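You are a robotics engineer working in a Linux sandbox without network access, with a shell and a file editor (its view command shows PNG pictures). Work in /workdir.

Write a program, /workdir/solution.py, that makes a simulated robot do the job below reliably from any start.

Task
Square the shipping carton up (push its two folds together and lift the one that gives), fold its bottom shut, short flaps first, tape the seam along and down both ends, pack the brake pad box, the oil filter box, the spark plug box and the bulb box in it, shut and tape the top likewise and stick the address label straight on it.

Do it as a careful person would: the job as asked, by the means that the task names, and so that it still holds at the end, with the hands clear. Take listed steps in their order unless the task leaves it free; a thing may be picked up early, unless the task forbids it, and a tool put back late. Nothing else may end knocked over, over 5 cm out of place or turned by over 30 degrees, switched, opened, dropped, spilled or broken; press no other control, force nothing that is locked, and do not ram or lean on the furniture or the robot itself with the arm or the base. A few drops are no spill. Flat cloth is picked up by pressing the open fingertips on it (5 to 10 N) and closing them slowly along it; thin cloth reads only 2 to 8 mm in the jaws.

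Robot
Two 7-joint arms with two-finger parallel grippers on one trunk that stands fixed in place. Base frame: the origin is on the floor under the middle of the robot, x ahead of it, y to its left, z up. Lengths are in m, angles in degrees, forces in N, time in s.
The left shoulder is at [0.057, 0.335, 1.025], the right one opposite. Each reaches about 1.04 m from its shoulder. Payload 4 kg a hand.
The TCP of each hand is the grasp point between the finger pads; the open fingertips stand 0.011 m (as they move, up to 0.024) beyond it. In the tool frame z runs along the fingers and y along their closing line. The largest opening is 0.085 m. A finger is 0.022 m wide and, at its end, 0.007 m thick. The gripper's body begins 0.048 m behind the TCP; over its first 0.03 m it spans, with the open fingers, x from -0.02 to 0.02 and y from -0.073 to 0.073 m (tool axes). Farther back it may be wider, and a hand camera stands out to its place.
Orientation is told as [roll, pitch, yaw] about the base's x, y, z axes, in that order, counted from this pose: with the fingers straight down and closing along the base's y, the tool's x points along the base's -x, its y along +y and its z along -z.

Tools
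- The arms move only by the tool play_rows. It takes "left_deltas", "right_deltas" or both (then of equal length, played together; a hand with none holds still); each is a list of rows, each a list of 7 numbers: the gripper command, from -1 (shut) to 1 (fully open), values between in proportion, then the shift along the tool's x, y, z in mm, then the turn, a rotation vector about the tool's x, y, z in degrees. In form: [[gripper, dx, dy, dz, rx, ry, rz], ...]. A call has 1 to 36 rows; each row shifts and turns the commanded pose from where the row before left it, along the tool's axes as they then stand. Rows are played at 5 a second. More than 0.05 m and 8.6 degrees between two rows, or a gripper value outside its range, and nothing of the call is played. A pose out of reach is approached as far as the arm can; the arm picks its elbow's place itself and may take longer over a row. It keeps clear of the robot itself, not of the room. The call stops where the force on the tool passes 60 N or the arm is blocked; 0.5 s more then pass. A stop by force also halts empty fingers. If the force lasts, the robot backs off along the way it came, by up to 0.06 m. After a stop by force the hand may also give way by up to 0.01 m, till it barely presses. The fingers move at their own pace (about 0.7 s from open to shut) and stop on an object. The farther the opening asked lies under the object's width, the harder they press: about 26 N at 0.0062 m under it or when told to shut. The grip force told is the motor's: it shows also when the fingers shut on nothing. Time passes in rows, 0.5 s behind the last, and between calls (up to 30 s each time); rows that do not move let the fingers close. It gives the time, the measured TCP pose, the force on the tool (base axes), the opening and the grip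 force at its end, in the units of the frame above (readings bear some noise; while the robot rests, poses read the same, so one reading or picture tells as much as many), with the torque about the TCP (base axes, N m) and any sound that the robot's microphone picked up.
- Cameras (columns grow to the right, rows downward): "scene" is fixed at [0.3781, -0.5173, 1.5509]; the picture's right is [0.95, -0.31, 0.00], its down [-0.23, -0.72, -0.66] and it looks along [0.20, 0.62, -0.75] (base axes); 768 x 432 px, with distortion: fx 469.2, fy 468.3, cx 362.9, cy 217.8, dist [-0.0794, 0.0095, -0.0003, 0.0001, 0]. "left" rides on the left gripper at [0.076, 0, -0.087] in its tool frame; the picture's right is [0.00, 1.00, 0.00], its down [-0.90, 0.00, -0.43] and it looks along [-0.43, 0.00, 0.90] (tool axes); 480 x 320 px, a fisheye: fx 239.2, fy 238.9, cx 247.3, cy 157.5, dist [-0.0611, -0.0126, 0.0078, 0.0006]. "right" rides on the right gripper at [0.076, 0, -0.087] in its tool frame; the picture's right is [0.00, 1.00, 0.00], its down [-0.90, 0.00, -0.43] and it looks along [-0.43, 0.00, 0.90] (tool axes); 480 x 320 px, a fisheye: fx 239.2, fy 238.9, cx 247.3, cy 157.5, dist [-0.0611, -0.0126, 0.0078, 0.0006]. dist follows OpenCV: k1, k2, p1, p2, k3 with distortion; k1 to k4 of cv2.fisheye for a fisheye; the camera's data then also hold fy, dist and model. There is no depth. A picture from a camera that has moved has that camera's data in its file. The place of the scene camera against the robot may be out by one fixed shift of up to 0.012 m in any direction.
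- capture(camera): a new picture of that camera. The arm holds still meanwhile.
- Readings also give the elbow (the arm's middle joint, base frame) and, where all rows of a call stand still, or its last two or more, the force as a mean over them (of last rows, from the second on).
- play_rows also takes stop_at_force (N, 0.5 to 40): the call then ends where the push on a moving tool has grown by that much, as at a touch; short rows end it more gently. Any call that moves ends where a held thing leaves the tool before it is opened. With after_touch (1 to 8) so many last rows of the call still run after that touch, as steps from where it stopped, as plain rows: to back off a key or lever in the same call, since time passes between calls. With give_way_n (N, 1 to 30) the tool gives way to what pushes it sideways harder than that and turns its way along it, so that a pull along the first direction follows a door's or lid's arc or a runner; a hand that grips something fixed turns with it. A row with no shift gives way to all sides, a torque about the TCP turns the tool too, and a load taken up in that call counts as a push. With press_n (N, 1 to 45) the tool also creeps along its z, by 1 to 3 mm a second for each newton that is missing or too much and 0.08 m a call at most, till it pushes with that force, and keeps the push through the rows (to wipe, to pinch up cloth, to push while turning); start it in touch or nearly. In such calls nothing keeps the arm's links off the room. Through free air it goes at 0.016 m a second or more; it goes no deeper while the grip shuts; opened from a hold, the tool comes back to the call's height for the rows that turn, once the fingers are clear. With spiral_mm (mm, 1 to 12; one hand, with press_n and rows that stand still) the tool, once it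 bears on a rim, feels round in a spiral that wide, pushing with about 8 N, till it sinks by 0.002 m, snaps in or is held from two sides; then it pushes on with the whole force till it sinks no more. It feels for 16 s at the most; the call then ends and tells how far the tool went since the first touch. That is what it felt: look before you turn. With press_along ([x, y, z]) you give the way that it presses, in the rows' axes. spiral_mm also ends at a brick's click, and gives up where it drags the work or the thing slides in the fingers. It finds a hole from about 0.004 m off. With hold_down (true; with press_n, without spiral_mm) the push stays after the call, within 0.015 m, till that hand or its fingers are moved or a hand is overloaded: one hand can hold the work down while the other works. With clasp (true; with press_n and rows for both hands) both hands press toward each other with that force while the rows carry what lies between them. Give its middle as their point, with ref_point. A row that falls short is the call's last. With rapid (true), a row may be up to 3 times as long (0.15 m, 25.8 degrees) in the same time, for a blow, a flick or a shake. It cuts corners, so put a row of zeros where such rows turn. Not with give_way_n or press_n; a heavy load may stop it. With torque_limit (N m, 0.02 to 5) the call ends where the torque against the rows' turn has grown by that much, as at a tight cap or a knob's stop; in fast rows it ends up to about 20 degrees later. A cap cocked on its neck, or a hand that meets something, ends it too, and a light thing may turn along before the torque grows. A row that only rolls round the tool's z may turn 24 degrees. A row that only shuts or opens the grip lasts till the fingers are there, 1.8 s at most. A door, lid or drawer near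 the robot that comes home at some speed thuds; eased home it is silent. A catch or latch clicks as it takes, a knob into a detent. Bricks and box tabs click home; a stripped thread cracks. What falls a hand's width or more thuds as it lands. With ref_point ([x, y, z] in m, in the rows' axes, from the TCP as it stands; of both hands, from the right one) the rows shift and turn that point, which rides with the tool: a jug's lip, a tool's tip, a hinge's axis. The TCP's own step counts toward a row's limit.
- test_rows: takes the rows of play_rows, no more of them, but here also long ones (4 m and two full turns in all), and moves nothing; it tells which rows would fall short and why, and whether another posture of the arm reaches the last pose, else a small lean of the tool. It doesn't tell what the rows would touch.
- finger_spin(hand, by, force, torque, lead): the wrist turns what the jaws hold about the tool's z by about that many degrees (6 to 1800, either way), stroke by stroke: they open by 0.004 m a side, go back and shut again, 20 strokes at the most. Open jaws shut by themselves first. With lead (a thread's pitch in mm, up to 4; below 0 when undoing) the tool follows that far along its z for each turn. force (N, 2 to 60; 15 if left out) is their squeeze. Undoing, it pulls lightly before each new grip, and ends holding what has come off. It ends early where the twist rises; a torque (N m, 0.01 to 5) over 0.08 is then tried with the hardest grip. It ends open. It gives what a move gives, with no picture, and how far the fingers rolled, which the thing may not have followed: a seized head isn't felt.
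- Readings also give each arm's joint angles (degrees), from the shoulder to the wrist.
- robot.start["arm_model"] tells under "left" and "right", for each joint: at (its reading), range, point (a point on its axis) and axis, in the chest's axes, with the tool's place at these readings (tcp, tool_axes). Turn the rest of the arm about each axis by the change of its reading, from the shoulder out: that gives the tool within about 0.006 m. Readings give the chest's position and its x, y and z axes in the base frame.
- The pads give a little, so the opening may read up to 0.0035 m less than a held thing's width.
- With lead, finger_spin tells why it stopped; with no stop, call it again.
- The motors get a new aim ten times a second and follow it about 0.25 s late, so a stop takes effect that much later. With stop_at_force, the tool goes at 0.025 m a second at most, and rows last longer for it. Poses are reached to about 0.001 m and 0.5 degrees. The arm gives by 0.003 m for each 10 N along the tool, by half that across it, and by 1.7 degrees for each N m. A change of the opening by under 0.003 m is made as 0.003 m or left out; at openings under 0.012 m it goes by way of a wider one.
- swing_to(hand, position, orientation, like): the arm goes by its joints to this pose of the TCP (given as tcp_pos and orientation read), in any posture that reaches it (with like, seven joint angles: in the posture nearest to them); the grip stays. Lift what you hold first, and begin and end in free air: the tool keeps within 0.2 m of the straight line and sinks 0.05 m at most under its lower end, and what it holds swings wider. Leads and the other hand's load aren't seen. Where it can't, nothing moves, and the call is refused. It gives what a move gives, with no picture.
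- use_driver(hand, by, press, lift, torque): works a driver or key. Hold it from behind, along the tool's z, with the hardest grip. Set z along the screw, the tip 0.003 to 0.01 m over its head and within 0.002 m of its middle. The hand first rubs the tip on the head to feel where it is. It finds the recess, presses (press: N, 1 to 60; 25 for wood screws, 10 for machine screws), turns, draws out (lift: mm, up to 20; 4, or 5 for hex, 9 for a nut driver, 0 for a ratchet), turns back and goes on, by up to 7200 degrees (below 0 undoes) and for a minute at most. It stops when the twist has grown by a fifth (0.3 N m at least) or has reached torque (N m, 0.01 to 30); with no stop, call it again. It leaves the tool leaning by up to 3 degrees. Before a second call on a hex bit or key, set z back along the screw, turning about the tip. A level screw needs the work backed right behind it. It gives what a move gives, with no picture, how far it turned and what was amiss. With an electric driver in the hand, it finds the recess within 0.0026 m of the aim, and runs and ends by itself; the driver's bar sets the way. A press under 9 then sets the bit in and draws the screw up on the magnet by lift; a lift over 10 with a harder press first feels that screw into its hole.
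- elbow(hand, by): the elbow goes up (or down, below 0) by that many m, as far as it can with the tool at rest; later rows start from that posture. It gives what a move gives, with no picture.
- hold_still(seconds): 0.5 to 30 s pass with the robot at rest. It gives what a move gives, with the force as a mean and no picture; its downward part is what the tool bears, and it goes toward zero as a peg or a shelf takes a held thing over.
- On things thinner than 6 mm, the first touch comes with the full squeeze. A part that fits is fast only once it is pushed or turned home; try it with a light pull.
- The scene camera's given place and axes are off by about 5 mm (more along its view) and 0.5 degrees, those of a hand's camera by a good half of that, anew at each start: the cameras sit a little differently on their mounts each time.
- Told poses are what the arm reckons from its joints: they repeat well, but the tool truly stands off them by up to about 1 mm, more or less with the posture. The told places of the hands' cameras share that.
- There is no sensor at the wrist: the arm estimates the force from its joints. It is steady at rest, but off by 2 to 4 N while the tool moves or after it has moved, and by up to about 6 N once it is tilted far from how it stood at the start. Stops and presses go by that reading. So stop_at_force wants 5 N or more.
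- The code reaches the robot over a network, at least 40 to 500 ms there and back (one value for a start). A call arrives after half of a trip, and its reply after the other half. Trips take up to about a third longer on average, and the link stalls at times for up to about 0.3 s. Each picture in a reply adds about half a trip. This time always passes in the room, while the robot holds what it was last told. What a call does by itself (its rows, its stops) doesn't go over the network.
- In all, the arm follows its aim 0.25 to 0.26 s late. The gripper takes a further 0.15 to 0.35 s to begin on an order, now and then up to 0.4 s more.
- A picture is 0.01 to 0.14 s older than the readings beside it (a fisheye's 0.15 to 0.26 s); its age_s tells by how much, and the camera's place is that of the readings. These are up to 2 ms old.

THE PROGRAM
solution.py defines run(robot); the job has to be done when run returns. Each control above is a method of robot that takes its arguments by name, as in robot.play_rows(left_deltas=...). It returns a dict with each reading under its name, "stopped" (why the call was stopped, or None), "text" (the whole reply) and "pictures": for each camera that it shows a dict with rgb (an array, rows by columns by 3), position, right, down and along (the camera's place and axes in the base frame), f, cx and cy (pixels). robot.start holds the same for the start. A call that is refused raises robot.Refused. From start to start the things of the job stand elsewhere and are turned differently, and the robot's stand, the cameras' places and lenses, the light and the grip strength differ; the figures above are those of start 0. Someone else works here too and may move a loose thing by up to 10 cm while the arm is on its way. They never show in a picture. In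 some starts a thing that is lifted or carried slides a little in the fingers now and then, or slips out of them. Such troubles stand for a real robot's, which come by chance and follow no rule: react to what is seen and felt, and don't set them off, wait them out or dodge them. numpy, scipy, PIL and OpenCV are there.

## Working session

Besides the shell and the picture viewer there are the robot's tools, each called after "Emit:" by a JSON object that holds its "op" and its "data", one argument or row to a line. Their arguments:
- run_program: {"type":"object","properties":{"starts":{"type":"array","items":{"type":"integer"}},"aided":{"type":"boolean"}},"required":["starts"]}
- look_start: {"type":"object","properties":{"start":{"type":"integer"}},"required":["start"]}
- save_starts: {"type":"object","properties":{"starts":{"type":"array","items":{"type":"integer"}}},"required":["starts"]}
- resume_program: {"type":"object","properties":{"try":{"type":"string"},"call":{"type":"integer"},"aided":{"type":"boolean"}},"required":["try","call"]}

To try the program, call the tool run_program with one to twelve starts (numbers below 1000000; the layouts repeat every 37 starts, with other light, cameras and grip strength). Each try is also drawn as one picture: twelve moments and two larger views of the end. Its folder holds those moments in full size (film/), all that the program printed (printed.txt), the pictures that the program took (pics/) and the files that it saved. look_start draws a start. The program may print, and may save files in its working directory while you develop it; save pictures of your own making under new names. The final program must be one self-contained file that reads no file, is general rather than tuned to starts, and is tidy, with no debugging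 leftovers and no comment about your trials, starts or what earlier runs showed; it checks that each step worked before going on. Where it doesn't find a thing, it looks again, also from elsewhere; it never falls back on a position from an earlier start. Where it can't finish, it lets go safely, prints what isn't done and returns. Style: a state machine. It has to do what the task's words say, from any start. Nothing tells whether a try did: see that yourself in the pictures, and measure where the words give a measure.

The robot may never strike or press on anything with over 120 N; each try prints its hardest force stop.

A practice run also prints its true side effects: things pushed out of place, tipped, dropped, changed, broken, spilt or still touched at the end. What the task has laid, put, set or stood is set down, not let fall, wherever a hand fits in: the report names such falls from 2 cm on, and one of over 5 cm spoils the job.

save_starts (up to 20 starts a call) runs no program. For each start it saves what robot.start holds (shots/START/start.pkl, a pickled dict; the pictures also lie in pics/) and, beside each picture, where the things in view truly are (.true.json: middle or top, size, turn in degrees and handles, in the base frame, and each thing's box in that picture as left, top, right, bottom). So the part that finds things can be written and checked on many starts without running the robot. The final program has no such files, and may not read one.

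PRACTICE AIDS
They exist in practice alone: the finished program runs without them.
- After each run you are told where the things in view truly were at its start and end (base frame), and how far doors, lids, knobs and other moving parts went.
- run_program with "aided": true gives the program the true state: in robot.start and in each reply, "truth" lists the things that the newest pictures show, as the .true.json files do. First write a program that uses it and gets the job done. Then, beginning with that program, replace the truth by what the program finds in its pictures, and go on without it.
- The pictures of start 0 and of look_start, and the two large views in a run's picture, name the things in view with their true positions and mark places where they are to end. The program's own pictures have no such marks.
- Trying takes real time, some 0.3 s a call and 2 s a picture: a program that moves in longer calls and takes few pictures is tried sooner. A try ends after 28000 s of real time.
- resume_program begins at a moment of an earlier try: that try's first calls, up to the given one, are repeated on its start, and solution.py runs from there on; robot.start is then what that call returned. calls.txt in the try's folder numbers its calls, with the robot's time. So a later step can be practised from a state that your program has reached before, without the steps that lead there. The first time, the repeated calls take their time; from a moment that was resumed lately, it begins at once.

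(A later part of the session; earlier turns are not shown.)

```bash
cd /workdir && cat src/base.py src/kin.py src/arms.py
```

```text
"""Squares up, folds, tapes, packs, shuts and labels a shipping carton with two arms.

The job is a state machine (class Job). Each state looks, acts, checks what it did and names the next state.
Lengths are in metres and angles in degrees.
"""
import re
from collections import Counter
from contextlib import suppress
from functools import partial
from itertools import product

import cv2
import numpy as np
from scipy.ndimage import map_coordinates
from scipy.optimize import least_squares
from scipy.spatial.transform import Rotation as Rot

X, Y, Z = np.eye(3)
SIDE = {'left': 1, 'right': -1}
TABLE = 0.740
OPEN = 0.085
MAX_STRAIN = 10
MAX_VISITS = 10  # how often a state is begun before the job is given up

# The carton's frame lies in the middle of its walls: x across the seam, y along it, z up.
BOARD = 0.0035
HALF_WIDTH, HALF_LENGTH = 0.0785, 0.1135
FLAP = 0.076
LONG_HINGE, SHORT_HINGE = 0.0483, 0.0445
LID = 0.050
OPEN_END = LONG_HINGE + FLAP

BOXES = {  # colour and size
    'brake pad box': ('red', (0.090, 0.052, 0.030)),
    'oil filter box': ('yellow', (0.052, 0.052, 0.048)),
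    'spark plug box': ('blue', (0.085, 0.026, 0.026)),
    'bulb box': ('green', (0.070, 0.042, 0.038)),
}
SLOTS = {  # by which long wall each box is packed and where along it, so that the fingers fit in any order
    'brake pad box': (1, 0.057), 'oil filter box': (-1, -0.016), 'spark plug box': (-1, 0.059), 'bulb box': (1, -0.066),
}
LABEL = (0.160, 0.072)
FEEDER = (0.118, 0.120, 0.075)
HANDLE, ROLLER = 0.022, 0.012  # the tape gun: its handle's width and its roller's radius


class Trouble(Exception):
    """A step did not go as it should."""


# ---------------------------------------------------------------- geometry

def vec(*values):
    return np.array(values, float)


def unit(v):
    return np.asarray(v, float) / np.linalg.norm(v)


def sind(angle):
    return np.sin(np.radians(angle))


def cosd(angle):
    return np.cos(np.radians(angle))


def wrap(angle, period=360):
    return (np.asarray(angle) + period / 2) % period - period / 2


def skew(a):
    return np.array([[0, -a[2], a[1]], [a[2], 0, -a[0]], [-a[1], a[0], 0]])


def turn(axis, angle):
    return cv2.Rodrigues(unit(axis) * np.radians(angle))[0]


def rotvec(R):
    return cv2.Rodrigues(R)[0].ravel()


def axes(z, x):
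    """The orientation with this z axis and its x axis as near to x as can be."""
    z = unit(z)
    x = unit(x - z * (z @ x))
    return np.column_stack([x, np.cross(z, x), z])


FINGERS_DOWN = axes(-Z, -X)


class Pose:
    """A place and an orientation; for a hand also its opening w (None: as it is)."""

    def __init__(self, p, R=np.eye(3), w=None):
        self.p, self.R, self.w = np.array(p, float), np.array(R, float), w

    def __matmul__(self, other):
        if isinstance(other, Pose):
            return Pose(self.p + self.R @ other.p, self.R @ other.R, other.w)
        return self.p + np.asarray(other, float) @ self.R.T

    def __add__(self, shift):
        return Pose(self.p + shift, self.R, self.w)

    @property
    def yaw(self):
        return np.degrees(np.arctan2(self.R[1, 0], self.R[0, 0]))

    def inv(self):
        return Pose(-self.R.T @ self.p, self.R.T)

    def back(self, distance):
        return self + -distance * self.R[:, 2]

    def at_height(self, z):
        return Pose([*self.p[:2], z], self.R, self.w)

    def jaws(self, w):
        return Pose(self.p, self.R, w)

    def turned(self, axis, angle):
        return Pose(self.p, turn(axis, angle) @ self.R, self.w)


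def level(x, y, z, yaw=0.0):
    return Pose([x, y, z], turn(Z, yaw))


def steps(a, b, shift, angle):
    """How many steps of at most this shift and angle lead from pose a to pose b."""
    turned = np.degrees(np.linalg.norm(rotvec(a.R.T @ b.R)))
    return max(1, int(np.ceil(max(np.linalg.norm(b.p - a.p) / shift, turned / angle) - 1e-6)))


def between(a, b, n):
    """n evenly spaced poses after a, ending at b."""
    whole, w = rotvec(a.R.T @ b.R), a.w if b.w is None else b.w
    return [Pose(a.p + (b.p - a.p) * k / n, a.R @ cv2.Rodrigues(whole * k / n)[0], w) for k in range(1, n + 1)]


# ---------------------------------------------------------------- the hand

CAMERA = Pose([0.076, 0, -0.087], axes([-0.43, 0, 0.903], Y))


def tip_reach(w):
    """How far the fingertips stand beyond the TCP at opening w."""
    return 0.024 - 0.057 * (1 - np.sqrt(1 - ((w / 2 - 0.006) / 0.057) ** 2))


def tip_at(point, R, w, x=0.0, y=0.0):
    """The hand's pose that puts the spot (x, y) of the fingertips' end plane at the point."""
    return Pose(point - R @ vec(x, y, tip_reach(w)), R, w)


def touching(point, normal, R, w):
    """The hand's pose in which the fingertips just touch, at the point, a face with this outward normal."""
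    x, y, _ = -np.clip(R.T @ normal * 20, -1, 1)
    return tip_at(point, R, w, 0.011 * x, (w / 2 + 0.007) * y)


def looking(eye, target, down=-X):
    """The pose of the open hand whose camera looks from the eye at the target."""
    along = np.subtract(target, eye)
    return (Pose(eye, axes(along, np.cross(down, along))) @ CAMERA.inv()).jaws(OPEN)


# ---------------------------------------------------------------- the arms

class Kin:
    """Kinematics of one arm, to foresee the postures that a path leads through."""

    def __init__(self, start, hand):
        model = start['arm_model'][hand]
        origin, chest = np.array(start['chest position']), np.array(start['chest axes'])
        self.side = SIDE[hand]
        self.elbow_limit = 0.4  # a wall stands close on the left
        self.at = np.array(model['at'])
        self.lo, self.hi = np.array(model['range']).T
        self.points = np.array(model['point']) @ chest + origin
        self.axes = np.array([unit(a) for a in model['axis']]) @ chest
        self.tool = Pose(model['tcp'] @ chest + origin, Rot.from_matrix((model['tool_axes'] @ chest).T).as_matrix())
        self.K = np.array([skew(a) for a in self.axes])
        self.K2 = self.K @ self.K

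    def fk(self, q):
        """The tool's pose, and a point and the axis of each joint."""
        R, t, points, axes_ = np.eye(3), np.zeros(3), np.empty((7, 3)), np.empty((7, 3))
        d = np.radians(np.asarray(q) - self.at)[:, None, None]
        for i, T in enumerate(np.eye(3) + np.sin(d) * self.K + (1 - np.cos(d)) * self.K2):
            points[i], axes_[i] = R @ self.points[i] + t, R @ self.axes[i]
            R = R @ T
            t = points[i] - R @ self.points[i]
        return Pose(t, R) @ self.tool, points, axes_

    def ik(self, goal, q, fixed=()):
        """The posture nearest to q that reaches the goal, joint limits aside; None if there is none."""
        q = np.array(q, float)
        for _ in range(40):
            tool, points, axes_ = self.fk(q)
            miss = np.r_[goal.p - tool.p, 0.3 * rotvec(goal.R @ tool.R.T)]
            if np.linalg.norm(miss) < 5e-4:
                return q
            J = np.vstack([np.cross(axes_, tool.p - points).T, 0.3 * axes_.T])
            J[:, list(fixed)] = 0
            dq = np.degrees(J.T @ np.linalg.solve(J @ J.T + 1e-4 * np.eye(6), miss))
            q += dq * min(1, 25 / max(1e-9, abs(dq).max()))
        return None

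    def trace(self, q, poses):
        """The postures along the straight legs through the poses; None if the arm can't follow."""
        a, out = self.fk(q)[0], [np.array(q, float)]
        for b in poses:
            for c in between(a, b, steps(a, b, 0.04, 8)):
                out.append(self.ik(c, out[-1]))
                if out[-1] is None:
                    return None
            a = b
        return out

    def gaps(self, joints):
        """The room that is left between the elbow and the wall, and between the forearm and the trunk."""
        forearm = np.linspace(joints[3], joints[5], 12)
        trunk = np.minimum(forearm[:, 2:], 1.2) * Z
        return vec(self.elbow_limit - joints[3, 1], np.linalg.norm(forearm - trunk, axis=1).min() - 0.105)

    def strain(self, qs):
        """How awkward the worst of these postures is; from MAX_STRAIN on it is not to be taken."""
        if qs is None:
            return np.inf
        worst = 0
        for q in qs:
            joints = self.fk(q)[1]
            ahead, out, high = joints[3] * vec(1, self.side, 1)
            room = np.minimum(q - self.lo, self.hi - q)
            cost = np.sum(np.maximum(0, 12 - room) ** 2) / 10 + (q[2] / 70) ** 2 + (q[4] / 130) ** 4
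            cost += max(0, 0.2 - out) * 10 + max(0, 1.05 - high) * 60 + max(0, -ahead) * 50
            cost += 13 * np.sum(np.maximum(0, 1 - self.gaps(joints) / (0.07, 0.035)) ** 2)
            cost += sum(5 * np.exp(-(bend / 22) ** 2 - (cosd(twist) / 0.4) ** 2)  # singular shoulder or wrist
                        for bend, twist in (q[[1, 2]], q[[5, 4]]))
            worst = max(worst, cost)
        return worst

    def can_follow(self, q, poses):
        """Whether the poses are in reach without the arm closing in on the wall or the trunk."""
        gaps = [self.gaps(self.fk(posture)[1]) for posture in self.trace(q, poses) or []]
        return bool(gaps) and np.all(np.min(gaps, 0) > np.minimum(0, gaps[0] - 0.005))

    def postures(self, pose):
        """Postures that reach the pose: the elbow at many places, the wrist either way over."""
        d = pose.p - 0.31 * pose.R[:, 2] - self.points[1]
        seeds = ([-self.side * np.degrees(np.arctan2(d[1], d[0])), 45, 0, 85, a, b, 0]
                 for b in (60, -60) for a in (0, 70, -70))
        middle = next((q for q in (self.ik(pose, s, [2]) for s in seeds) if q is not None), None)
        found = []
        for sweep in (range(0, 121, 10), range(-10, -121, -10)):
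            q = middle
            for j3 in sweep:
                if q is None or (q := self.ik(pose, np.r_[q[:2], j3, q[3:]], [2])) is None:
                    break
                found += [wrap(q), wrap(q * [1, 1, 1, 1, 1, -1, 1] + [0, 0, 0, 0, 180, 0, 180])]
        return [q for q in found if self.strain([q]) < MAX_STRAIN]

    def best_postures(self, path, now):
        """(strain, posture) at the path's start, those first that are near and follow it easily."""
        ranked = []
        def price(strain, q): return strain + abs(q - now).max() / 150
        for q in sorted(self.postures(path[0]), key=lambda q: price(self.strain([q]), q)):
            if len(ranked) > 3 and price(self.strain([q]), q) > price(*ranked[0]):
                break
            strain = self.strain(self.trace(q, path[1:]))
            if strain < MAX_STRAIN:
                ranked = sorted(ranked + [(strain, q)], key=lambda r: price(*r))
        return ranked


class Arms:
    """Moves the two hands along paths of poses."""

    def __init__(self, robot):
        self.robot, self.reply = robot, robot.start
        self.kin = {hand: Kin(robot.start, hand) for hand in SIDE}
        self.aim = {hand: self.pose(hand) for hand in SIDE}
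        self.holding, self.taken_at = {}, {}

    def pose(self, hand):
        R = Rot.from_euler('xyz', self.reply[hand + '_orientation'], degrees=True).as_matrix() @ FINGERS_DOWN
        return Pose(self.reply[hand + '_tcp_pos'], R, min(OPEN, self.reply[hand + '_gripper_width']))

    def joints(self, hand):
        return vec(*self.reply[hand + '_joint angles'])

    def take(self, reply):
        """Notes a reply; returns why the call fell short, if it did."""
        self.reply = reply
        unreached = re.search('.*out of reach.*', reply['text'])
        why = reply['stopped'] or unreached and unreached[0]
        if why:
            self.aim = {hand: self.pose(hand).jaws(aim.w) for hand, aim in self.aim.items()}
            for hand in self.holding:
                if 'left the tool' in why and hand + ' hand' in why:
                    raise Trouble(f'the {self.holding.pop(hand)} slipped out of the fingers')
        return why

    def strain(self, hand, path):
        """How awkward the arm gets if it follows the path from where it is."""
        postures = self.kin[hand].trace(self.joints(hand), path)
        return self.kin[hand].strain(postures and postures[1:])

    def move(self, speed=0.2, spin=40, wait=0, touch=None, **paths):
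        """Leads the hands through their poses, in step. With touch, ends at that force and tells if it did."""
        paths = {hand: [path] if isinstance(path, Pose) else path for hand, path in paths.items()}
        for hand, path in paths.items():
            if not self.kin[hand].can_follow(self.joints(hand), path):
                raise Trouble(f'the {hand} arm cannot follow its path')
        rows = {hand: [self.aim[hand]] for hand in paths}
        for i in range(max(map(len, paths.values()))):
            legs = {hand: (rows[hand][-1], path[min(i, len(path) - 1)]) for hand, path in paths.items()}
            n = max(steps(a, b, speed / 5, spin / 5) for a, b in legs.values())
            for hand, (a, b) in legs.items():
                rows[hand] += between(a, b, n)
        return self.play({hand: poses[1:] + poses[-1:] * round(5 * wait) for hand, poses in rows.items()}, touch)

    def play(self, rows, touch):
        """Plays one pose a row, in as many calls as that takes."""
        def delta(a, b):
            step = a.inv() @ b
            return np.r_[np.clip(2 * b.w / OPEN - 1, -1, 1), 1000 * step.p, np.degrees(rotvec(step.R))].tolist()

        while all(rows.values()):
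            call = {hand + '_deltas': [delta(a, b) for a, b in zip([self.aim[hand]] + poses, poses[:36])]
                    for hand, poses in rows.items()}
            try:
                reply = self.robot.play_rows(**call, **({'stop_at_force': touch} if touch else {}))
            except self.robot.Refused as refusal:
                raise Trouble(refusal) from None
            row = re.search(r'row (\d+)', reply['stopped'] or '')
            done = int(row[1]) if row else 36
            self.aim.update({hand: poses[:done][-1] for hand, poses in rows.items()})
            rows, aim = {hand: poses[done:] for hand, poses in rows.items()}, self.aim
            why = self.take(reply)
            if why and 'left the tool' in why:  # both fingers had merely been pressing on something
                rows = rows if all(rows.values()) else {hand: [aim[hand]] for hand in rows}
                count = max(map(len, rows.values()))
                rows = {hand: between(self.aim[hand], aim[hand], 3) + rows.get(hand, [aim[hand]] * count)
                        for hand in SIDE}
            elif why and touch and reply['stopped']:
                return True
            elif why:
                raise Trouble(why)
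        return False

    def swing(self, hand, posture, splits=2):
        """Takes the arm to a posture by its joints, in stages if it must."""
        pose = self.kin[hand].fk(posture)[0]
        angles = Rot.from_matrix(pose.R @ FINGERS_DOWN.T).as_euler('xyz', degrees=True)
        try:
            reply = self.robot.swing_to(hand=hand, position=pose.p.tolist(), orientation=angles.tolist(),
                                        like=posture.tolist())
        except self.robot.Refused:
            halfway = (posture + self.joints(hand)) / 2
            return splits > 0 and self.swing(hand, halfway, splits - 1) and self.swing(hand, posture, splits - 1)
        self.aim[hand] = pose.jaws(self.aim[hand].w)
        if why := self.take(reply):
            raise Trouble(why)
        return True

    def reach(self, wait=0, **paths):
        """Brings the hands through free air to the start of their paths, in postures fit for the rest."""
        paths = {hand: [path] if isinstance(path, Pose) else path for hand, path in paths.items()}
        starts = {hand: path[0] for hand, path in paths.items()}
        for hand, path in paths.items():
            self.ease(hand, path, 2.5)
        self.move(wait=wait, **starts)
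        for hand, path in paths.items():
            if self.ease(hand, path, 5):
                self.move(wait=wait, **starts)

    def ease(self, hand, path, bearable):
        """Swings the arm to another posture if it follows the path with less strain from there; tells if it did.

        A swing bulges out, so it takes place well away from the wall.
        """
        kin, direct = self.kin[hand], self.strain(hand, path)
        if direct > bearable:
            here, there = (pose + min(0, kin.elbow_limit - 0.1 - pose.p[1]) * Y for pose in (self.aim[hand], path[0]))
            better = [q for strain, q in kin.best_postures([there, *path], self.joints(hand)) if strain + 1.5 < direct]
            if better and here.p[1] < self.aim[hand].p[1]:
                self.move(**{hand: here})
            if any(self.swing(hand, posture) for posture in better):
                return True
        if direct > MAX_STRAIN:
            raise Trouble(f"the work is out of the {hand} arm's reach")
        return False

    def grasp(self, hand, name, w, width):
        """Closes the fingers to the opening w and makes sure that they hold something of this width."""
        self.move(wait=0.8, **{hand: self.aim[hand].jaws(w)})
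        if abs(self.pose(hand).w - width) > 0.005 or self.reply[hand + '_grasp_force'] < 4:
            self.move(wait=0.4, **{hand: self.aim[hand].jaws(self.pose(hand).w + 0.012)})
            raise Trouble(f'the fingers missed the {name}')
        self.holding[hand], self.taken_at[hand] = name, self.aim[hand]

    def release(self, hand, w):
        del self.holding[hand]
        self.move(wait=0.4, **{hand: self.aim[hand].jaws(w)})

    def pause(self, seconds):
        self.take(self.robot.hold_still(seconds=seconds))
```

```bash
cd /workdir && cat src/paths.py src/grips.py src/shapes.py
```

```text
# ---------------------------------------------------------------- the hands' poses for each step

def leaning(x, y, camera=X):
    """Fingers that point down, tipped by these angles toward x and y."""
    return axes([sind(x) / cosd(x), sind(y) / cosd(y), -1], camera)


def surveying(side, middle, turned):
    """A hand high over its half of the table, the camera upright or turned a quarter."""
    eye = vec(middle[0] + 0.1 - turned * (middle[0] - 0.42), middle[1] + 0.27 * side, TABLE + 0.41)
    return looking(eye, middle + (vec(-0.02, 0.14 * side, 0) if turned else vec(0.03, 0.2 * side, 0)),
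                   -side * Y if turned else -X)


def viewing(side, middle):
    """A hand that looks down from its own side at the carton, whose middle is given."""
    half_height = middle[2] - TABLE
    return looking(middle + vec(-0.02, 0.2 * side, max(half_height + 0.25, 0.36)), middle - 0.03 * X)


def facing_end(side):
    """A hand that looks at an end wall."""
    return looking(vec(0, side * (HALF_LENGTH + 0.14), 0.15), vec(0, side * HALF_LENGTH, 0))


def on_flat(side, z):
    """Fingertips over one half of the flat carton."""
    return tip_at(vec(0, 0.115 * side, z), leaning(0, -6 * side), 0.05)


def fold_places(shear):
    """Where the left and the right fold are to be, in the flat carton's frame, once it is open by this angle."""
    left = vec(0, np.interp(shear, [10, 60], [0.185, 0.095]), BOARD)
    return left, left + vec(0, -0.22 - 0.15 * cosd(shear), 0.15 * sind(shear))


def on_fold(side, shear, gap=0.0):
    """A hand that pushes its fold toward the other one, along the carton's diagonal."""
    left, right = fold_places(shear)
    bite = np.interp(shear, [2, 6, 15, 40, 80], [0.008, 0.014, 0.013, 0.007, 0.002]) - gap
    push = bite * unit(left - right) - BOARD * sind(shear) * Y
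    if side > 0:
        lean = np.interp(shear, [40, 90], [5, 33])
        return tip_at(vec(0, (left - push)[1], 0.0016 + 0.022 * sind(lean)), leaning(0, -lean, Y), 0.05, x=-0.011)
    return tip_at(right + push - np.interp(shear, [50, 85], [0, 0.005]) * Z, leaning(0, 20), 0.03, y=0.015)


def on_roof(shear, dip, w=0.06):
    """The right hand on the upper wall of the opened carton."""
    return tip_at(fold_places(shear)[1] + vec(0, 0.026, BOARD - dip), leaning(0, 20), w, y=-w / 2)


def middle_height(roll):
    """The height of the carton's middle as it rolls on the table: 0 is upright, 90 lying, 180 bottom up."""
    return TABLE + HALF_WIDTH * abs(sind(roll)) + max(LID * cosd(roll), -OPEN_END * cosd(roll))


def clasping(side, camera, tilt, gap):
    """A nearly level hand on an end wall, its camera turned from straight up, its wrist tilted toward the camera."""
    up = turn(Y, camera) @ Z
    R = axes(-side * cosd(tilt) * Y - sind(tilt) * up, up)
    return touching(side * (HALF_LENGTH + gap) * Y, side * Y, R, 0.05)


def steering(carton, side, gap):
    """A hand that comes slanting down on an end wall, from its own side however the carton is turned."""
    out = side * carton.R[:, 1]
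    return touching(carton.p + (HALF_LENGTH + gap) * out + 0.012 * Z, out, leaning(10, -45 * side, -out), 0.05)


def on_flap(out, angle, radius, R, dip=0.004, aside=0.0, w=0.002):
    """Fingertips on the upper flap of the wall that faces out, so far from its hinge and aside from its middle."""
    hinge = out * (vec(HALF_WIDTH, HALF_LENGTH, 0) - BOARD) + (LONG_HINGE if out[0] else SHORT_HINGE) * Z
    rise, normal = cosd(angle) * Z - sind(angle) * out, sind(angle) * Z + cosd(angle) * out
    return touching(hinge + radius * rise + (BOARD - dip) * normal + aside * (Y if out[0] else X), normal, R, w)


def on_short_flap(side, angle, dip=0.004):
    """The right hand ends near its hinge and leaning away, which leaves the middle to the left hand."""
    radius, lean = (np.interp(angle, [40, 100], ends) for ends in
                    (([0.055, 0.055], [25, 15]) if side > 0 else ([0.055, 0.03], [25, 50])))
    return on_flap(side * Y, angle, radius, leaning(12, -side * lean), dip, -0.025)


def on_both_short_flaps(w):
    """The left hand, its outer finger staying on the left flap while the inner one opens onto the right flap."""
    return tip_at(vec(-0.025, 0.042, SHORT_HINGE - 0.018), leaning(12, -13), w, y=-w / 2)


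def on_long_flap(side, angle, dip=0.004):
    """The left hand takes the near long flap, the right hand the far one."""
    radius = np.interp(angle, [0, 35], [0.066, 0.047])
    return on_flap(-side * X, angle, radius, leaning(16, -32 * side), dip, -0.025 if side > 0 else -0.07)


def astride_seam(z, w):
    """The left hand with a finger on each long flap, at the end that the tape reaches last."""
    return tip_at(vec(0, 0.085, LID + z), leaning(0, -25, -Y), w, x=-0.011)


def beside_seam(z):
    """The left hand on the far long flap, out of the tape gun's way."""
    return touching(vec(0.066, 0.06, LID + z), Z, leaning(-24, -19), 0.002)


def behind_gun(z):
    """The left hand in the middle of the lid, where the carton cannot spin round it."""
    return touching(vec(0.02, -0.005, LID + z), Z, leaning(-19, -22), 0.002)


GUN_GRIP = Pose([-0.1825, 0.0335, 0], leaning(30, 0), 0)
GUN_HEIGHT, GUN_ALOFT = TABLE + 0.029, TABLE + 0.34
GUN_PARTS = [(Pose([0, 0, 0]), (0.024, 0.024, 0.058)), (Pose([-0.147, 0.0335, 0]), (0.294, HANDLE, 0.03)),
             *((level(-0.103, 0.0605, 0, yaw), (0.104, 0.04, 0.058)) for yaw in (0, 45, 90, 135))]


def low_way(start, end, grip):
    """The hand's way between two poses that keeps the gun close over the table, from where it cannot fall far."""
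    def lowest(gun):
        return min((gun @ part @ cuboid(size))[..., 2].min() for part, size in GUN_PARTS)
    return [hand + (TABLE + 0.04 - lowest(hand @ grip.inv())) * Z for hand in (start, *between(start, end, 8))]


def by_tail(slope, roll):
    """The right hand on the end of the handle, which slopes down to the roller; roll turns the hand on itself."""
    hand = leaning(40 + slope * 2 / 3, 0, Z) @ turn(Z, roll)
    return Pose([-0.255 * cosd(slope), GUN_GRIP.p[1], 0.255 * sind(slope)], hand)


def by_roller(grip, seen):
    """The grip, shifted so that it has the roller where the grip seen has it."""
    return Pose(grip.R @ seen.R.T @ seen.p, grip.R, 0)


def gun_at(y, z, lean):
    """The gun with its roller in the seam's plane, so far over the lid, and its handle leaning ahead."""
    return Pose([0, y, LID + z], turn(X, -lean) @ axes(-X, -Z))


def gun_on(y, z, lean, normal):
    """The gun with its roller pressed on a face. Arm and wrist give way, so it is led deeper by as much."""
    gun = gun_at(y, z, lean) + ROLLER * normal
    lever, force = gun.R @ GUN_GRIP.p, -TAPE_FORCE * normal
    return gun + 0.0005 * force + 0.044 * np.cross(np.cross(lever, force), lever)


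# The gun's way round the carton, as (y, z, lean).
TAPE_FORCE = 8
TAPE_APPROACH = [(-0.19, -0.048, 0), (-0.14, -0.06, -30)]
FIRST_END = [(-HALF_LENGTH, -0.062, -30), (-HALF_LENGTH, -0.03, -28), (-HALF_LENGTH, -0.005, -25)]
FIRST_CORNER = [(-0.112, 0.013, -20), (-0.101, 0.014, -12)]
SEAM_START = [(-0.097, 0, -10), (-0.05, 0, 5)]
SEAM_REST = [(-0.05, 0, 5), (0.01, 0, 18), (0.06, 0, 33), (0.108, 0, 50)]
LAST_CORNER = [(0.124, 0.008, 54), (0.128, -0.006, 54)]
LAST_END = [(HALF_LENGTH, -0.011, 54), (HALF_LENGTH, -0.03, 54), (HALF_LENGTH, -0.062, 54)]
TAPE_CUT = [(0.14, -0.062, 50), (0.21, -0.045, 30), (0.17, 0.065, 45)]
TAPE_RETURN = [(0.11, 0.068, 50), (0.03, 0.068, 30), (-0.05, 0.068, 5), (-0.19, 0.068, 0)]
TAPE_WAY = TAPE_APPROACH + FIRST_END + SEAM_START + SEAM_REST + LAST_END + TAPE_CUT + TAPE_RETURN

PINCH_DEPTH = 0.013


def pinching(pitch, skewed, w, depth=PINCH_DEPTH):
    """The left hand on the label's end, skewed to its length; the frame lies at that end, x along the label."""
    return tip_at(depth * X, turn(Y, pitch) @ turn(Z, skewed) @ axes(X, -Y), w)


def laying_label(angle, skewed):
    """The held end of the label comes down on an arc round the place of its free end."""
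    end = vec(HALF_WIDTH / 2, 0.145 * cosd(angle) - LABEL[0] / 2, LID + 0.002 + 0.145 * sind(angle))
    pitch = np.interp(angle, [4, 45], [25, 12])
    return Pose(end + 0.011 * sind(pitch) * abs(sind(skewed)) * Z, turn(Z, -90)) @ pinching(pitch, skewed, 0, 0)


def dabbing(y, z):
    """The right hand's fingertips over the label."""
    return touching(vec(HALF_WIDTH / 2, y, LID + z), Z, leaning(0, 25, Y), 0.035)


def hand_points(w):
    """Points on the outside of the fingers, their links, the camera and the wrist."""
    tip = tip_reach(w)
    profile = [(w / 2, tip), (w / 2 + 0.007, tip), (w / 2 + 0.009, tip - 0.03), (w / 2 + 0.031, tip - 0.048),
               (0.06 + 0.15 * w, -0.085)]
    finger = np.concatenate([np.linspace(a, b, 6) for a, b in zip(profile, profile[1:])])
    return np.array([(x, side * y, z) for y, z in finger for side in (1, -1) for x in (-0.011, 0, 0.011)]
                    + [(x, y, -0.083) for x in (-0.053, 0.063, 0.097) for y in (-0.015, 0.015)]
                    + [(0.045 * cosd(a), 0.045 * sind(a), z) for a in range(0, 360, 45) for z in (-0.14, -0.22, -0.31)])


def clearance(points, blocks):
    """The least distance of the points from blocks, given as (pose, size); below 0 inside."""
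    gaps = [abs(pose.inv() @ points) - np.divide(size, 2) for pose, size in blocks]
    return min((np.linalg.norm(np.maximum(gap, 0), axis=-1) + np.minimum(gap.max(-1), 0)).min() for gap in gaps)


def rightmost(blocks):
    return min((pose @ cuboid(size))[..., 1].min() for pose, size in blocks)


def descent(hand):
    return [hand.back(0.08).at_height(0.98), hand.back(0.08), hand]


def box_grips(name, pose, size, blocks):
    """The ways to take a box across its width for which the hand has room.

    Each is (merit, name, the hand's path, the hand's pose in the frame of the box's foot once it is held).
    """
    length, width, height = size
    depth = min(height - 0.006, 0.024)
    for yaw in range(0, 360, 90 if length - width < 0.002 else 180):
        foot = pose.turned(Z, yaw).at_height(TABLE)
        for offset in np.linspace(-1, 1, 5) * (length / 2 - 0.022):
            pitch = max(5, np.degrees((abs(SLOTS[name][1]) - offset - 0.048) / 0.11))  # away from the carton's end wall
            held = tip_at(vec(offset, 0, height - depth + 0.008 * sind(pitch)), leaning(-pitch, 0), width - 0.0035)
            hand = foot @ held.jaws(width + 0.01)
            room = min(clearance(hand.back(d) @ hand_points(hand.w), blocks) for d in np.arange(0, 0.09, 0.01))
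            if room > 0.005:
                merit = min(room, 0.012) - abs(offset) / 8 - 0.004 * (wrap(foot.yaw + 20) / 120) ** 4
                yield merit, name, descent(hand), held


def box_drags(name, pose, size, blocks):
    """The ways to draw a box along the table with the fingertips on its top, each as (merit, name, path)."""
    for quarter, camera, lean, distance, inset in product(range(4), (1, -1), (15, 30, 45, 60), (0.035, 0.06), (0.006, 0.014)):
        out = pose.turned(Z, 90 * quarter).R[:, 0]
        spot = pose.p + (size[2] / 2 - 0.002) * Z - (size[quarter % 2] / 2 - inset) * out  # so far back, it won't tip
        hand = touching(spot, Z, axes(-cosd(lean) * Z - sind(lean) * out, camera * out), 0.02)
        shift = distance * out
        path = [*between(hand.back(0.09), hand, 9), *between(hand, hand + shift, 4)]
        room = min(0.012, clearance((pose + shift) @ borders(cuboid(size)), blocks),
                   clearance(np.array([place @ hand_points(hand.w) for place in path]), blocks))
        merit = room + 2 * min(room, 0) + 0.01 * any(box_grips(name, pose + shift, size, blocks))
        merit += 0.002 * hand.R[0, 0] - lean / 12000 - distance / 100 - inset / 2
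        yield merit, name, [*descent(hand), hand + shift]


def packing(name, width, held):
    """The hand with a box over the carton, and in the box's slot, where it leans to keep its links off the wall."""
    side, y = SLOTS[name]
    over = level(0, 0.035, OPEN_END + 0.04, -90 * np.sign(y))
    foot = Pose([0, y, 2 * BOARD - LID + 0.002 + width / 2 * sind(17)], over.R)
    hand = foot.turned(Y, -17 * side) @ held
    outmost = max(side * (hand @ hand_points(width + 0.007))[:, 0])
    return over @ held, hand + side * (HALF_WIDTH - 2 * BOARD - outmost) * X


# ---------------------------------------------------------------- the things' shapes, as four-cornered faces

def prism(ring, shift):
    """The faces of a convex prism over a ring of points."""
    ring = np.array(ring, float)
    after = np.roll(ring, -1, 0)
    base = np.stack([ring[:-1], ring[1:], ring[-2::-1], ring[:0:-1]], 1)[:len(ring) // 2 - 1]
    return np.concatenate([np.stack([ring, after, after + shift, ring + shift], 1), base, base + shift])


def cuboid(size, middle=np.zeros(3)):
    return prism(middle + np.array([[1, 1, -1], [-1, 1, -1], [-1, -1, -1], [1, -1, -1]]) * size / 2, size[2] * Z)


def carton_shape(upper=(0, 0, 0, 0), lower=0, shear=90):
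    """The carton with its flaps folded in by these angles; upper goes -x, -y, +x, +y."""
    across, along = (HALF_WIDTH - BOARD) * vec(sind(shear), -cosd(shear), 0), (HALF_LENGTH - BOARD) * Y
    corners = [along - across, -along - across, across - along, across + along]
    faces = []
    for a, b, hinge, angle in zip(corners, corners[1:] + corners[:1], (LONG_HINGE, SHORT_HINGE) * 2, upper):
        run = unit(b - a)
        out = np.cross(run, Z)
        panels = [(-hinge * Z, Z, 2 * hinge, 0)]
        panels += [(hinge * end, cosd(fold) * end - sind(fold) * out, FLAP, 0.002)
                   for end, fold in ((Z, angle), (-Z, lower))]
        for root, rise, height, inset in panels:
            foot = np.array([a + inset * run, b - inset * run]) + root + BOARD / 2 * out
            middle = np.concatenate([foot, foot[::-1] + height * rise])
            faces += [middle + side * BOARD / 2 * np.cross(run, rise) for side in (1, -1)]
    return np.array(faces)


def lying_shape(shear):
    """The carton on its long wall; the frame lies on the table under its middle."""
    return Pose((BOARD + (HALF_WIDTH - BOARD) * sind(shear)) * Z, turn(Y, -90)) @ carton_shape(shear=shear)


def flat_shape():
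    return lying_shape(2)


def gun_shape(on_face=False):
    """The tape gun's red parts, hub and handle; its frame lies in the roller, x away from the handle.

    If it lies on its face, the hub is on the handle's other side and a plate hides some of both.
    """
    y, arc, front = (0.007, np.linspace(-156, -24, 8), -0.18) if on_face else (0.06, range(0, 360, 20), -0.1627)
    hub = [[-0.1045 + 0.0357 * cosd(a), y + 0.0357 * sind(a), 0.0256] for a in arc]
    handle = cuboid((front + 0.2947, HANDLE, 0.030), vec((front - 0.2947) / 2, 0.0335, -0.008 * on_face))
    return np.concatenate([prism(hub, 0.002 * Z), handle])


def label_shape():
    return cuboid((*LABEL, 0))[-1:]
```

```bash
cd /workdir && cat src/cam.py src/fits.py src/eyes.py
```

```text
# ---------------------------------------------------------------- seeing

HUES = {'brown': (32, 9), 'red': (4, 13), 'yellow': (49, 9), 'green': (130, 22), 'blue': (214, 20)}


def grow(mask, pixels):
    """The mask widened by so many pixels (narrowed, below 0)."""
    kernel = cv2.getStructuringElement(cv2.MORPH_ELLIPSE, (2 * abs(pixels) + 1,) * 2)
    return (cv2.dilate if pixels > 0 else cv2.erode)(mask.astype(np.uint8), kernel) > 0


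def blobs(mask, gap=2):
    """The outer contours of a mask whose narrow gaps are closed."""
    closed = grow(grow(mask, gap), -gap).astype(np.uint8)
    return cv2.findContours(closed, cv2.RETR_EXTERNAL, cv2.CHAIN_APPROX_NONE)[0]


def filled(contours, shape):
    return cv2.drawContours(np.zeros(shape, np.uint8), contours, -1, 1, cv2.FILLED) > 0


def hull(mask):
    return filled([cv2.convexHull(cv2.findNonZero(mask.astype(np.uint8)))], mask.shape) if mask.any() else mask


def at_pixels(image, px, order=0):
    return map_coordinates(image, [px[..., 1], px[..., 0]], order=order, mode='nearest')


class View:
    """A picture of a hand's fisheye camera, taken at the opening w."""

    def __init__(self, picture, grey=None, mount=np.zeros(6), w=OPEN):
        self.rgb = cv2.GaussianBlur(np.asarray(picture['rgb'], np.float32), (0, 0), 0.7) + 1
        self.told = Pose(picture['position'], axes(picture['along'], vec(*picture['right'])))
        self.f, self.c = vec(picture['f'], picture['fy']), vec(picture['cx'], picture['cy'])
        self.dist = vec(*picture['dist'])
        self.mount = mount
        self.grey = self.table_colour() if grey is None else grey
        balanced = (self.rgb / self.grey).astype(np.float32)
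        self.hue, self.saturation, self.value = cv2.split(cv2.cvtColor(balanced, cv2.COLOR_RGB2HSV))
        u, v = np.meshgrid(*((np.arange(n) - c) / f for n, c, f in zip(self.hue.shape[::-1], self.c, self.f)))
        aside = abs(u) + 0.02 - 3.53 * w
        fingers = (v > 0.07 + 0.82 * w) & (aside > 0) & (aside < 0.12 + v + 2 * (OPEN - w) * v) | (v > 0.53)
        self.clear = ~fingers & (np.hypot(u, v) < 0.98)
        self.clear[[0, 1, -2, -1]] = self.clear[:, [0, 1, -2, -1]] = False

    def table_colour(self):
        """The table's grey as this camera shows it; it sets white balance and brightness."""
        spots = np.stack(np.meshgrid(np.linspace(0.5, 0.8, 30), np.linspace(-0.4, 0.45, 80), TABLE), -1)
        px = self.project(spots.reshape(-1, 3))
        rgb = np.stack([at_pixels(plane, px) for plane in cv2.split(self.rgb)], -1)
        rgb = rgb[(rgb.min(1) > 0.5 * np.median(rgb)) & (rgb.max(1) < 1.45 * rgb.min(1))]
        return np.median(rgb / rgb.mean(1, keepdims=True), 0) * np.median(rgb)

    def camera(self, mount=None):
        """The camera's pose, corrected by how it sits on its mount (shift and rotation vector)."""
        mount = self.mount if mount is None else mount
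        return self.told @ Pose(mount[:3], cv2.Rodrigues(mount[3:])[0])

    def project(self, points, mount=None):
        q = self.camera(mount).inv() @ points
        r = np.maximum(np.hypot(q[..., 0], q[..., 1]), 1e-9)
        angle = np.arctan2(r, q[..., 2])
        bent = angle * np.polyval([*self.dist[::-1], 1], np.minimum(angle, 1.3) ** 2)
        return q[..., :2] * (bent / r)[..., None] * self.f + self.c

    def on_level(self, px, z):
        """The points at height z that these pixels show."""
        K = np.array([[self.f[0], 0, self.c[0]], [0, self.f[1], self.c[1]], [0, 0, 1]])
        xy = cv2.fisheye.undistortPoints(np.array(px, float).reshape(-1, 1, 2), K, self.dist).reshape(-1, 2)
        camera = self.camera()
        rays = np.c_[xy, np.ones(len(xy))] @ camera.R.T
        return camera.p + rays * ((z - camera.p[2]) / np.minimum(rays[:, 2:], -1e-3))

    def coloured(self, colour):
        """The pixels of this colour, out to where its strength has fallen by half."""
        if colour == 'white':
            brightest = cv2.dilate(self.value, np.ones((5, 5)))
            darkest = cv2.erode(self.value, np.ones((5, 5)))
            edge = np.minimum((brightest + darkest) / 2, 0.85 * brightest)
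            return (self.saturation < 0.17) & (brightest > 1.4) & (self.value > edge)
        hue, width = HUES[colour]
        chroma = self.saturation * self.value * (abs(wrap(self.hue - hue)) < width)
        strong = (chroma > 0.2) & (self.saturation > 0.16)
        shaded = (chroma > 0.06) & (self.saturation > 0.2) & grow(grow(strong, -1), 10)
        return (strong | shaded) & (chroma > 0.5 * cv2.dilate(chroma, np.ones((5, 5))))

    def pale(self, largest):
        """Print and glare: bright spots of weak colour, up to that many pixels each."""
        mask = (self.value > 1.3) & (self.saturation < 0.4) & ~grow(grow(self.coloured('brown'), -6), 9)
        _, labels, stats, _ = cv2.connectedComponentsWithStats(mask.astype(np.uint8))
        return mask & (stats[:, cv2.CC_STAT_AREA] < largest)[labels]

    def around(self, mask, point, reach):
        """The larger blobs of the mask that lie round a point."""
        found = [blob for blob in blobs(mask) if cv2.contourArea(blob) > 40
                 and np.linalg.norm(self.on_level(blob.mean(0), point[2])[0] - point) < reach]
        least = 0.15 * max(map(cv2.contourArea, found), default=0)
        return filled([blob for blob in found if cv2.contourArea(blob) > least], mask.shape)

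    def within(self, point, reach):
        """The pixels that show a level disc round a point."""
        rim = self.project([point + reach * vec(cosd(a), sind(a), 0) for a in range(0, 360, 10)])
        return filled([np.round(rim).astype(np.int32)], self.hue.shape)

    def patch(self, colour, point, reach):
        return Patch(self, self.around(self.coloured(colour), point, reach))


class Patch:
    """The pixels of a view that are taken to show one thing."""

    def __init__(self, view, mask):
        self.view, self.mask = view, mask
        inside, outside = (cv2.distanceTransform(m.astype(np.uint8), cv2.DIST_L2, 5) for m in (mask, ~mask))
        self.distance = np.clip(np.where(self.mask, 0.5 - inside, outside - 0.5), -99, 99)

    def drawn(self, px, zoom=1):
        """The pixels that faces with these borders cover."""
        canvas = np.zeros(np.multiply(self.mask.shape, zoom), np.uint8)
        for face in np.round(px * zoom * 8).astype(np.int32):
            cv2.fillPoly(canvas, [face], 1, shift=3)
        return canvas > 0

    def on_outline(self, px):
        """Which points of the faces' borders lie on the visible outline of the whole."""
        canvas = self.drawn(px, 2)
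        inner = grow(filled(blobs(canvas, 4), canvas.shape), -1)
        return ~at_pixels(inner, 2 * px) & at_pixels(self.view.clear, px)

    def overlap(self, px):
        """How much of the patch and of these faces is common to both."""
        drawn = self.drawn(px)
        return (drawn & self.mask & self.view.clear).sum() / max(1, ((drawn | self.mask) & self.view.clear).sum())

    def astray(self, faces, play):
        """The share of the patch that lies more than play off these faces; 1 if they should show and do not."""
        drawn, seen = self.drawn(self.view.project(borders(faces))), self.mask & self.view.clear
        if seen.sum() < 0.3 * (drawn & self.view.clear).sum() - 150:
            return 1.0
        distance = np.linalg.norm(faces - self.view.told.p, axis=-1).min()
        return (seen & ~grow(drawn, int(play * self.view.f[0] / distance) + 1)).sum() / (seen.sum() + 300)

    def offset(self, px, z):
        """The level shift that brings the middle of these faces onto the patch's middle."""
        masks = [m & self.view.clear for m in (self.mask, self.drawn(px))]
        if not all(m.any() for m in masks):
            return np.zeros(2)
        seen, drawn = self.view.on_level([np.argwhere(m).mean(0)[::-1] for m in masks], z)
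        return (seen - drawn)[:2]


def borders(faces, n=8):
    """Points along the borders of four-cornered faces."""
    f = np.arange(n)[:, None] / n
    return (faces[:, :, None] * (1 - f) + np.roll(faces, -1, 1)[:, :, None] * f).reshape(len(faces), -1, 3)


def fit_outline(patches, pixels, guess, spread, scales=(8, 2, 1)):
    """Fits a model's outline to the patches' outlines.

    pixels(x) gives the model's borders in each patch's view, spread how far x may stray from the guess.
    Returns x and the share of the outline that matches.
    """
    def misses(u):
        return np.concatenate([at_pixels(patch.distance, px[chosen], 1)
                               for patch, px, chosen in zip(patches, pixels(guess + u * spread), outlines)])

    def cost(u):
        miss = misses(u)
        return np.r_[np.sign(miss) * scale * np.sqrt(np.log1p((miss / scale) ** 2)), u]

    def slopes(u):
        here = cost(u)
        return np.column_stack([(cost(u + step) - here) / 0.004 for step in 0.004 * np.eye(len(u))])

    u = np.zeros(len(guess))
    for scale in scales:
        outlines = [patch.on_outline(px) for patch, px in zip(patches, pixels(guess + u * spread))]
        if sum(chosen.sum() for chosen in outlines) < 20:
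            return guess, 0.0
        u = least_squares(cost, u, slopes, max_nfev=12, ftol=1e-3).x
    return guess + u * spread, np.mean(abs(misses(u)) < 2)


def locate(patches, shape, near, yaws, joints=((),), play=()):
    """Finds a thing that stands level at the height of the pose near.

    shape(*angles) gives its faces; joints lists the likely angles, from which they may stray by play.
    Returns its pose, its angles and how well it matches, from 0 to 1.
    """
    def pixels(x):
        points = level(x[0], x[1], near.p[2], x[2]) @ borders(shape(*x[3:]))
        return [patch.view.project(points) for patch in patches]

    def centred(x):
        for _ in range(2):
            x[:2] += np.mean([patch.offset(px, near.p[2]) for patch, px in zip(patches, pixels(x))], 0)
        return x

    def overlap(x):
        return np.mean([patch.overlap(px) for patch, px in zip(patches, pixels(x))])

    guesses = [np.r_[near.p[:2], near.yaw, angles] for angles in joints]
    guesses += [centred(np.r_[near.p[:2], near.yaw + yaw, angles]) for yaw in yaws for angles in joints]
    fits = [fit_outline(patches, pixels, guess, np.r_[0.05, 0.05, 20, play])
            for guess in sorted(guesses, key=overlap, reverse=True)[:3]]
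    x, match = max(((x, share * overlap(x)) for x, share in fits), key=lambda fit: fit[1])
    return level(x[0], x[1], near.p[2], x[2]), x[3:], match


def table_edge(views):
    """The x at which the dark floor gives way to the table."""
    xs = np.arange(0.33, 0.6, 0.002)
    spots = np.stack(np.meshgrid(xs, np.linspace(-0.35, 0.42, 60), TABLE, indexing='ij'), -1)[:, :, 0]
    grey = [np.where(view.clear & (view.saturation < 0.2), view.value, np.nan) for view in views]
    values = np.hstack([at_pixels(image, view.project(spots)) for image, view in zip(grey, views)])
    return xs[2 + np.argmax(np.nan_to_num(values[4:] - values[:-4]).sum(1))]


def fit_flat(views, near):
    return locate([view.patch('brown', near.p, 0.2) for view in views], flat_shape, near, range(-30, 31, 15))


def fit_lying(views, near):
    patches = [view.patch('brown', near.p + 0.05 * Z, 0.18) for view in views]
    return locate(patches, lying_shape, near, (-15, 0, 15), [[2], [25], [50], [70], [90]], [10])


def fit_standing(views, near):
    """Also gives the angles of the upper flaps."""
    lower = 90 if near.p[2] < middle_height(90) else 0
    flaps = [(0, 0, 0, 0), (0, 45, 0, 45), (0, 90, 50, 90), (50, 90, 0, 90), (50, 90, 50, 90), (90, 90, 90, 90)]
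    return locate([view.patch('brown', near.p, 0.16) for view in views], lambda *upper: carton_shape(upper, lower),
                  near, (-20, 0, 20), flaps, [6] * 4)


def fit_rolled(taped, views, near):
    """Also tells how far the open carton is rolled over. Once taped, it stands upright if no tape shows on top."""
    patches = [view.patch('brown', near.p, 0.18) for view in views]
    fits = []
    for roll in (90, 180):
        faces = carton_shape(lower=90 * taped) @ turn(Y, roll).T
        pose, _, match = locate(patches, lambda: faces, near.at_height(middle_height(roll)), (-20, 0, 20))
        fits.append((pose, roll, match))
    pose, roll, match = max(fits, key=lambda fit: fit[2])
    far_halves = [taped_spots(view, -side, pose) for view, side in zip(views, SIDE.values())]  # free of glare
    if taped and roll == 180 and np.mean(far_halves) < 0.5:
        return pose.at_height(middle_height(0)), 0, match
    return pose, roll, match


def gun_patch(view, near):
    return view.patch('red', near @ vec(-0.17, 0.04, 0), 0.22)


def fit_gun(views, near):
    """Also tells whether the gun lies on its face."""
    patches = [gun_patch(view, near) for view in views]
    fits = []
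    for on_face in (False, True):
        pose, _, match = locate(patches, lambda: gun_shape(on_face), near, range(0, 360, 12))
        fits.append((pose, on_face, match))
    return max(fits, key=lambda fit: fit[2])


def fit_gun_grip(view, hand):
    """The hand's pose on the gun, which may have drooped or slid between the pads, and how well it matches."""
    def grip(x):
        return GUN_GRIP.turned(Y, -x[3]) + vec(x[0], 0, x[2])

    def pixels(x):
        return [view.project(hand @ (grip(x) + x[1] * Y).inv() @ borders(gun_shape()))]

    red, chroma = view.coloured('red'), view.saturation * view.value
    red &= chroma > 0.55 * np.median(np.r_[chroma[red], 0])
    patch = Patch(view, filled([blob for blob in blobs(grow(grow(red, -2), 2)) if len(blob) > 150], red.shape))
    guesses = [vec(x, 0, z, droop) for x in (-0.03, -0.015, 0) for z in (0, 0.012, 0.026) for droop in range(-15, 16, 3)]
    guess = max(guesses, key=lambda x: patch.overlap(pixels(x)[0]) - 5 * x[2])
    x = fit_outline([patch], pixels, guess, vec(0.02, 0.003, 0.001, 10), (20, 8, 3))[0]
    return grip(x), patch.overlap(pixels(x)[0])


def taped_spots(view, side, carton):
    """For spots on half of the seam and down one end: whether they are redder than the board beside them."""
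    line = [(0, side * y, LID) for y in np.arange(0.005, 0.1, 0.015)]
    line += [(0, side * HALF_LENGTH, LID - z) for z in (0.012, 0.03, 0.047)]
    redness = np.log(cv2.blur(view.rgb[..., 0] / view.rgb[..., 2], (5, 5)))
    across = at_pixels(redness, view.project(carton @ (vec(*line)[:, None] + np.outer([-0.012, 0.012, -0.05, 0.05], X))))
    return across[:, :2].max(1) - across[:, 2:].max(1) > 0.2


def label_patch(view, near):
    return Patch(view, view.around(view.coloured('white') & view.within(near.p, 0.105), near.p, 0.08))


def fit_label(views, near):
    for _ in range(2):
        near, _, match = locate([label_patch(view, near) for view in views], label_shape, near, range(-45, 46, 15))
    return near, (), match


def free_end(view, carton):
    """How far beside its place on the lid the free end of the label hangs; None if no label hangs there."""
    z = carton.p[2] + LID + 0.06
    white = grow(view.coloured('white') & view.clear, -1)
    if white.any():
        x, y, _ = (carton.inv() @ view.on_level(np.argwhere(white)[:, ::-1], z) - 0.041 * X).T
        over = (abs(x) < 0.085) & (abs(y) < HALF_LENGTH)
        if over.sum() > 1500:
            end = over & (y < np.percentile(y[over], 2) + 0.025)
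            return np.percentile(x[end], [2, 98]).mean()
    return None


def box_patch(view, name, near, glare=False):
    """A box's colour; with glare, also the pale spots that adjoin it."""
    mask = view.around(view.coloured(BOXES[name][0]), near.p, 0.2)
    if glare and mask.any():
        middle = view.on_level(np.argwhere(mask).mean(0)[::-1], near.p[2])[0]
        whole = mask | view.pale(view.within(middle, 0.045).sum())
        labels = cv2.connectedComponents(grow(whole, 1).astype(np.uint8))[1]
        mask = whole & np.isin(labels, labels[mask]) & view.within(middle, 0.075)
    return Patch(view, hull(mask))


def fit_box(name, views, near):
    """Also gives the box's size as it lies, for it may have tipped onto its side."""
    (length, width, height), fits = BOXES[name][1], []
    for glare in (False, True):
        patches = [box_patch(view, name, near, glare) for view in views]
        for size, likelihood in (((length, width, height), 1), ((length, height, width), 0.93)):
            middle = near.at_height(TABLE + size[2] / 2)
            pose, _, match = locate(patches, lambda: cuboid(size), middle, range(0, 180, 15))
            fits.append((pose, size, match * likelihood))
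    return max(fits, key=lambda fit: fit[2])


class Eyes:
    """Finds the things of the job with the two hands' cameras."""

    def __init__(self, robot, arms):
        self.robot, self.arms = robot, arms
        self.grey, self.mount = {}, {hand: np.zeros(6) for hand in SIDE}

    def view(self, hand):
        picture = self.robot.capture(camera=hand)['pictures'][hand]
        return View(picture, self.grey[hand], self.mount[hand], self.arms.pose(hand).w)

    def views(self, **poses):
        self.arms.reach(wait=0.4, **poses)
        return [self.view(hand) for hand in poses]

    def find(self, what, near, stations, fit):
        """Looks from stations(near) until fit(views, near) is sure of the thing, from elsewhere if it is not."""
        offsets = [vec(0, 0, 0), vec(-0.06, 0, 0.06), vec(0.02, 0, 0.03)]
        for _ in range(4):
            views = self.views(**{hand: station + offsets[0] for hand, station in stations(near).items()})
            pose, form, match = fit(views, near)
            if match < 0.5:
                offsets = offsets[1:] + offsets[:1]
            elif np.linalg.norm(pose.p - near.p) < 0.025:
                return pose, form
            else:
                near = pose
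        raise Trouble(f'the {what} is not to be seen')

    def survey(self):
        """The table's near edge, and the poses of carton, tape gun, label and boxes."""
        first = [View(self.robot.start['pictures'][hand]) for hand in SIDE]
        self.grey = {hand: view.grey for hand, view in zip(SIDE, first)}
        edge = table_edge(first)
        flat = level(edge + 0.16, fit_flat(first, level(edge + 0.16, 0, TABLE))[0].p[1], TABLE)
        second, turned = (self.views(**{hand: surveying(side, flat.p, quarter) for hand, side in SIDE.items()})
                          for quarter in (False, True))
        carton = self.calibrate(fit_flat(second, flat)[0], first, second, turned)
        gun = fit_gun(second[1:], flat + vec(0.21, -0.38, GUN_HEIGHT - TABLE))[0]
        label = fit_label(second[:1], flat + vec(0.17, 0.3, FEEDER[2]))[0]
        boxes = {name: fit_box(name, [second[0], turned[0]], flat + vec(-0.04, 0.33, 0))[:2] for name in BOXES}
        return edge, carton, gun, label, boxes

    def calibrate(self, flat, *pairs):
        """Works out how the cameras sit on their mounts from pairs of views of the flat carton."""
        patches = [view.patch('brown', flat.p, 0.15) for pair in pairs for view in pair]
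        points = borders(flat_shape(), 16)

        def pixels(x):
            mounts = list(x[3:].reshape(2, 6)) * len(pairs)
            return [patch.view.project(level(x[0], x[1], TABLE, x[2]) @ points, mount)
                    for patch, mount in zip(patches, mounts)]

        spread = np.r_[0.02, 0.02, 5, ([0.0015] * 3 + [0.0025] * 3) * 2]
        x, share = fit_outline(patches, pixels, np.r_[flat.p[:2], flat.yaw, np.zeros(12)], spread)
        if share < 0.8:
            return flat
        self.mount = dict(zip(SIDE, x[3:].reshape(2, 6)))
        for pair in pairs:
            for hand, view in zip(SIDE, pair):
                view.mount = self.mount[hand]
        return level(x[0], x[1], TABLE, x[2])

    def carton(self, near, fit):
        return self.find('carton', near, lambda pose: {hand: viewing(side, pose.at_height(max(pose.p[2], 0.79)).p)
                                                       for hand, side in SIDE.items()}, fit)

    def gun(self, near):
        def stations(pose):
            middle = pose @ vec(-0.19, 0.04, 0)
            return {'right': looking(middle + 0.29 * Z, middle)}
        return self.find('tape gun', near, stations, fit_gun)

    def gun_grip(self):
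        for _ in range(2):
            grip, match = fit_gun_grip(self.view('right'), self.arms.pose('right'))
            if match > 0.6:
                return grip
        raise Trouble('the tape gun sits badly in the hand')

    def box(self, name, near, label):
        def stations(pose):
            slant = np.interp(np.linalg.norm((pose.p - label.p)[:2]), [0.09, 0.15], [0.16, 0])  # to see under the label
            aside = max(0.04, pose.p[1] + 0.03 - self.arms.kin['left'].elbow_limit)
            return {'left': looking(pose.p + vec(0.02 - slant, -aside, 0.31), pose.p)}
        return self.find(name, near, stations, partial(fit_box, name))

    def contents(self, carton):
        """The boxes that show in the open carton."""
        found = set()
        for view in self.views(**{hand: viewing(side, carton.p) for hand, side in SIDE.items()}):
            inside = Patch(view, view.clear).drawn(view.project(borders(carton @ cuboid((0.15, 0.22, 0.1)))))
            found |= {name for name in BOXES if (grow(view.coloured(BOXES[name][0]), -1) & inside).sum() > 60}
        return found

    def label(self, near):
        return self.find('label', near, lambda pose: {'left': looking(pose.p + 0.24 * Z, pose.p)}, fit_label)[0]

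    def taped(self, carton):
        """Whether tape covers all of the seam and runs down both ends."""
        views = self.views(**{hand: carton @ facing_end(side) for hand, side in SIDE.items()})
        return all(taped_spots(*seen, carton).all() for seen in zip(views, SIDE.values()))

    def expect(self, what, patch, faces, play=0.005):
        """The last look before a touch."""
        if patch.astray(faces, play) > 0.04:
            raise Trouble(f'the {what} is not where it was')
```

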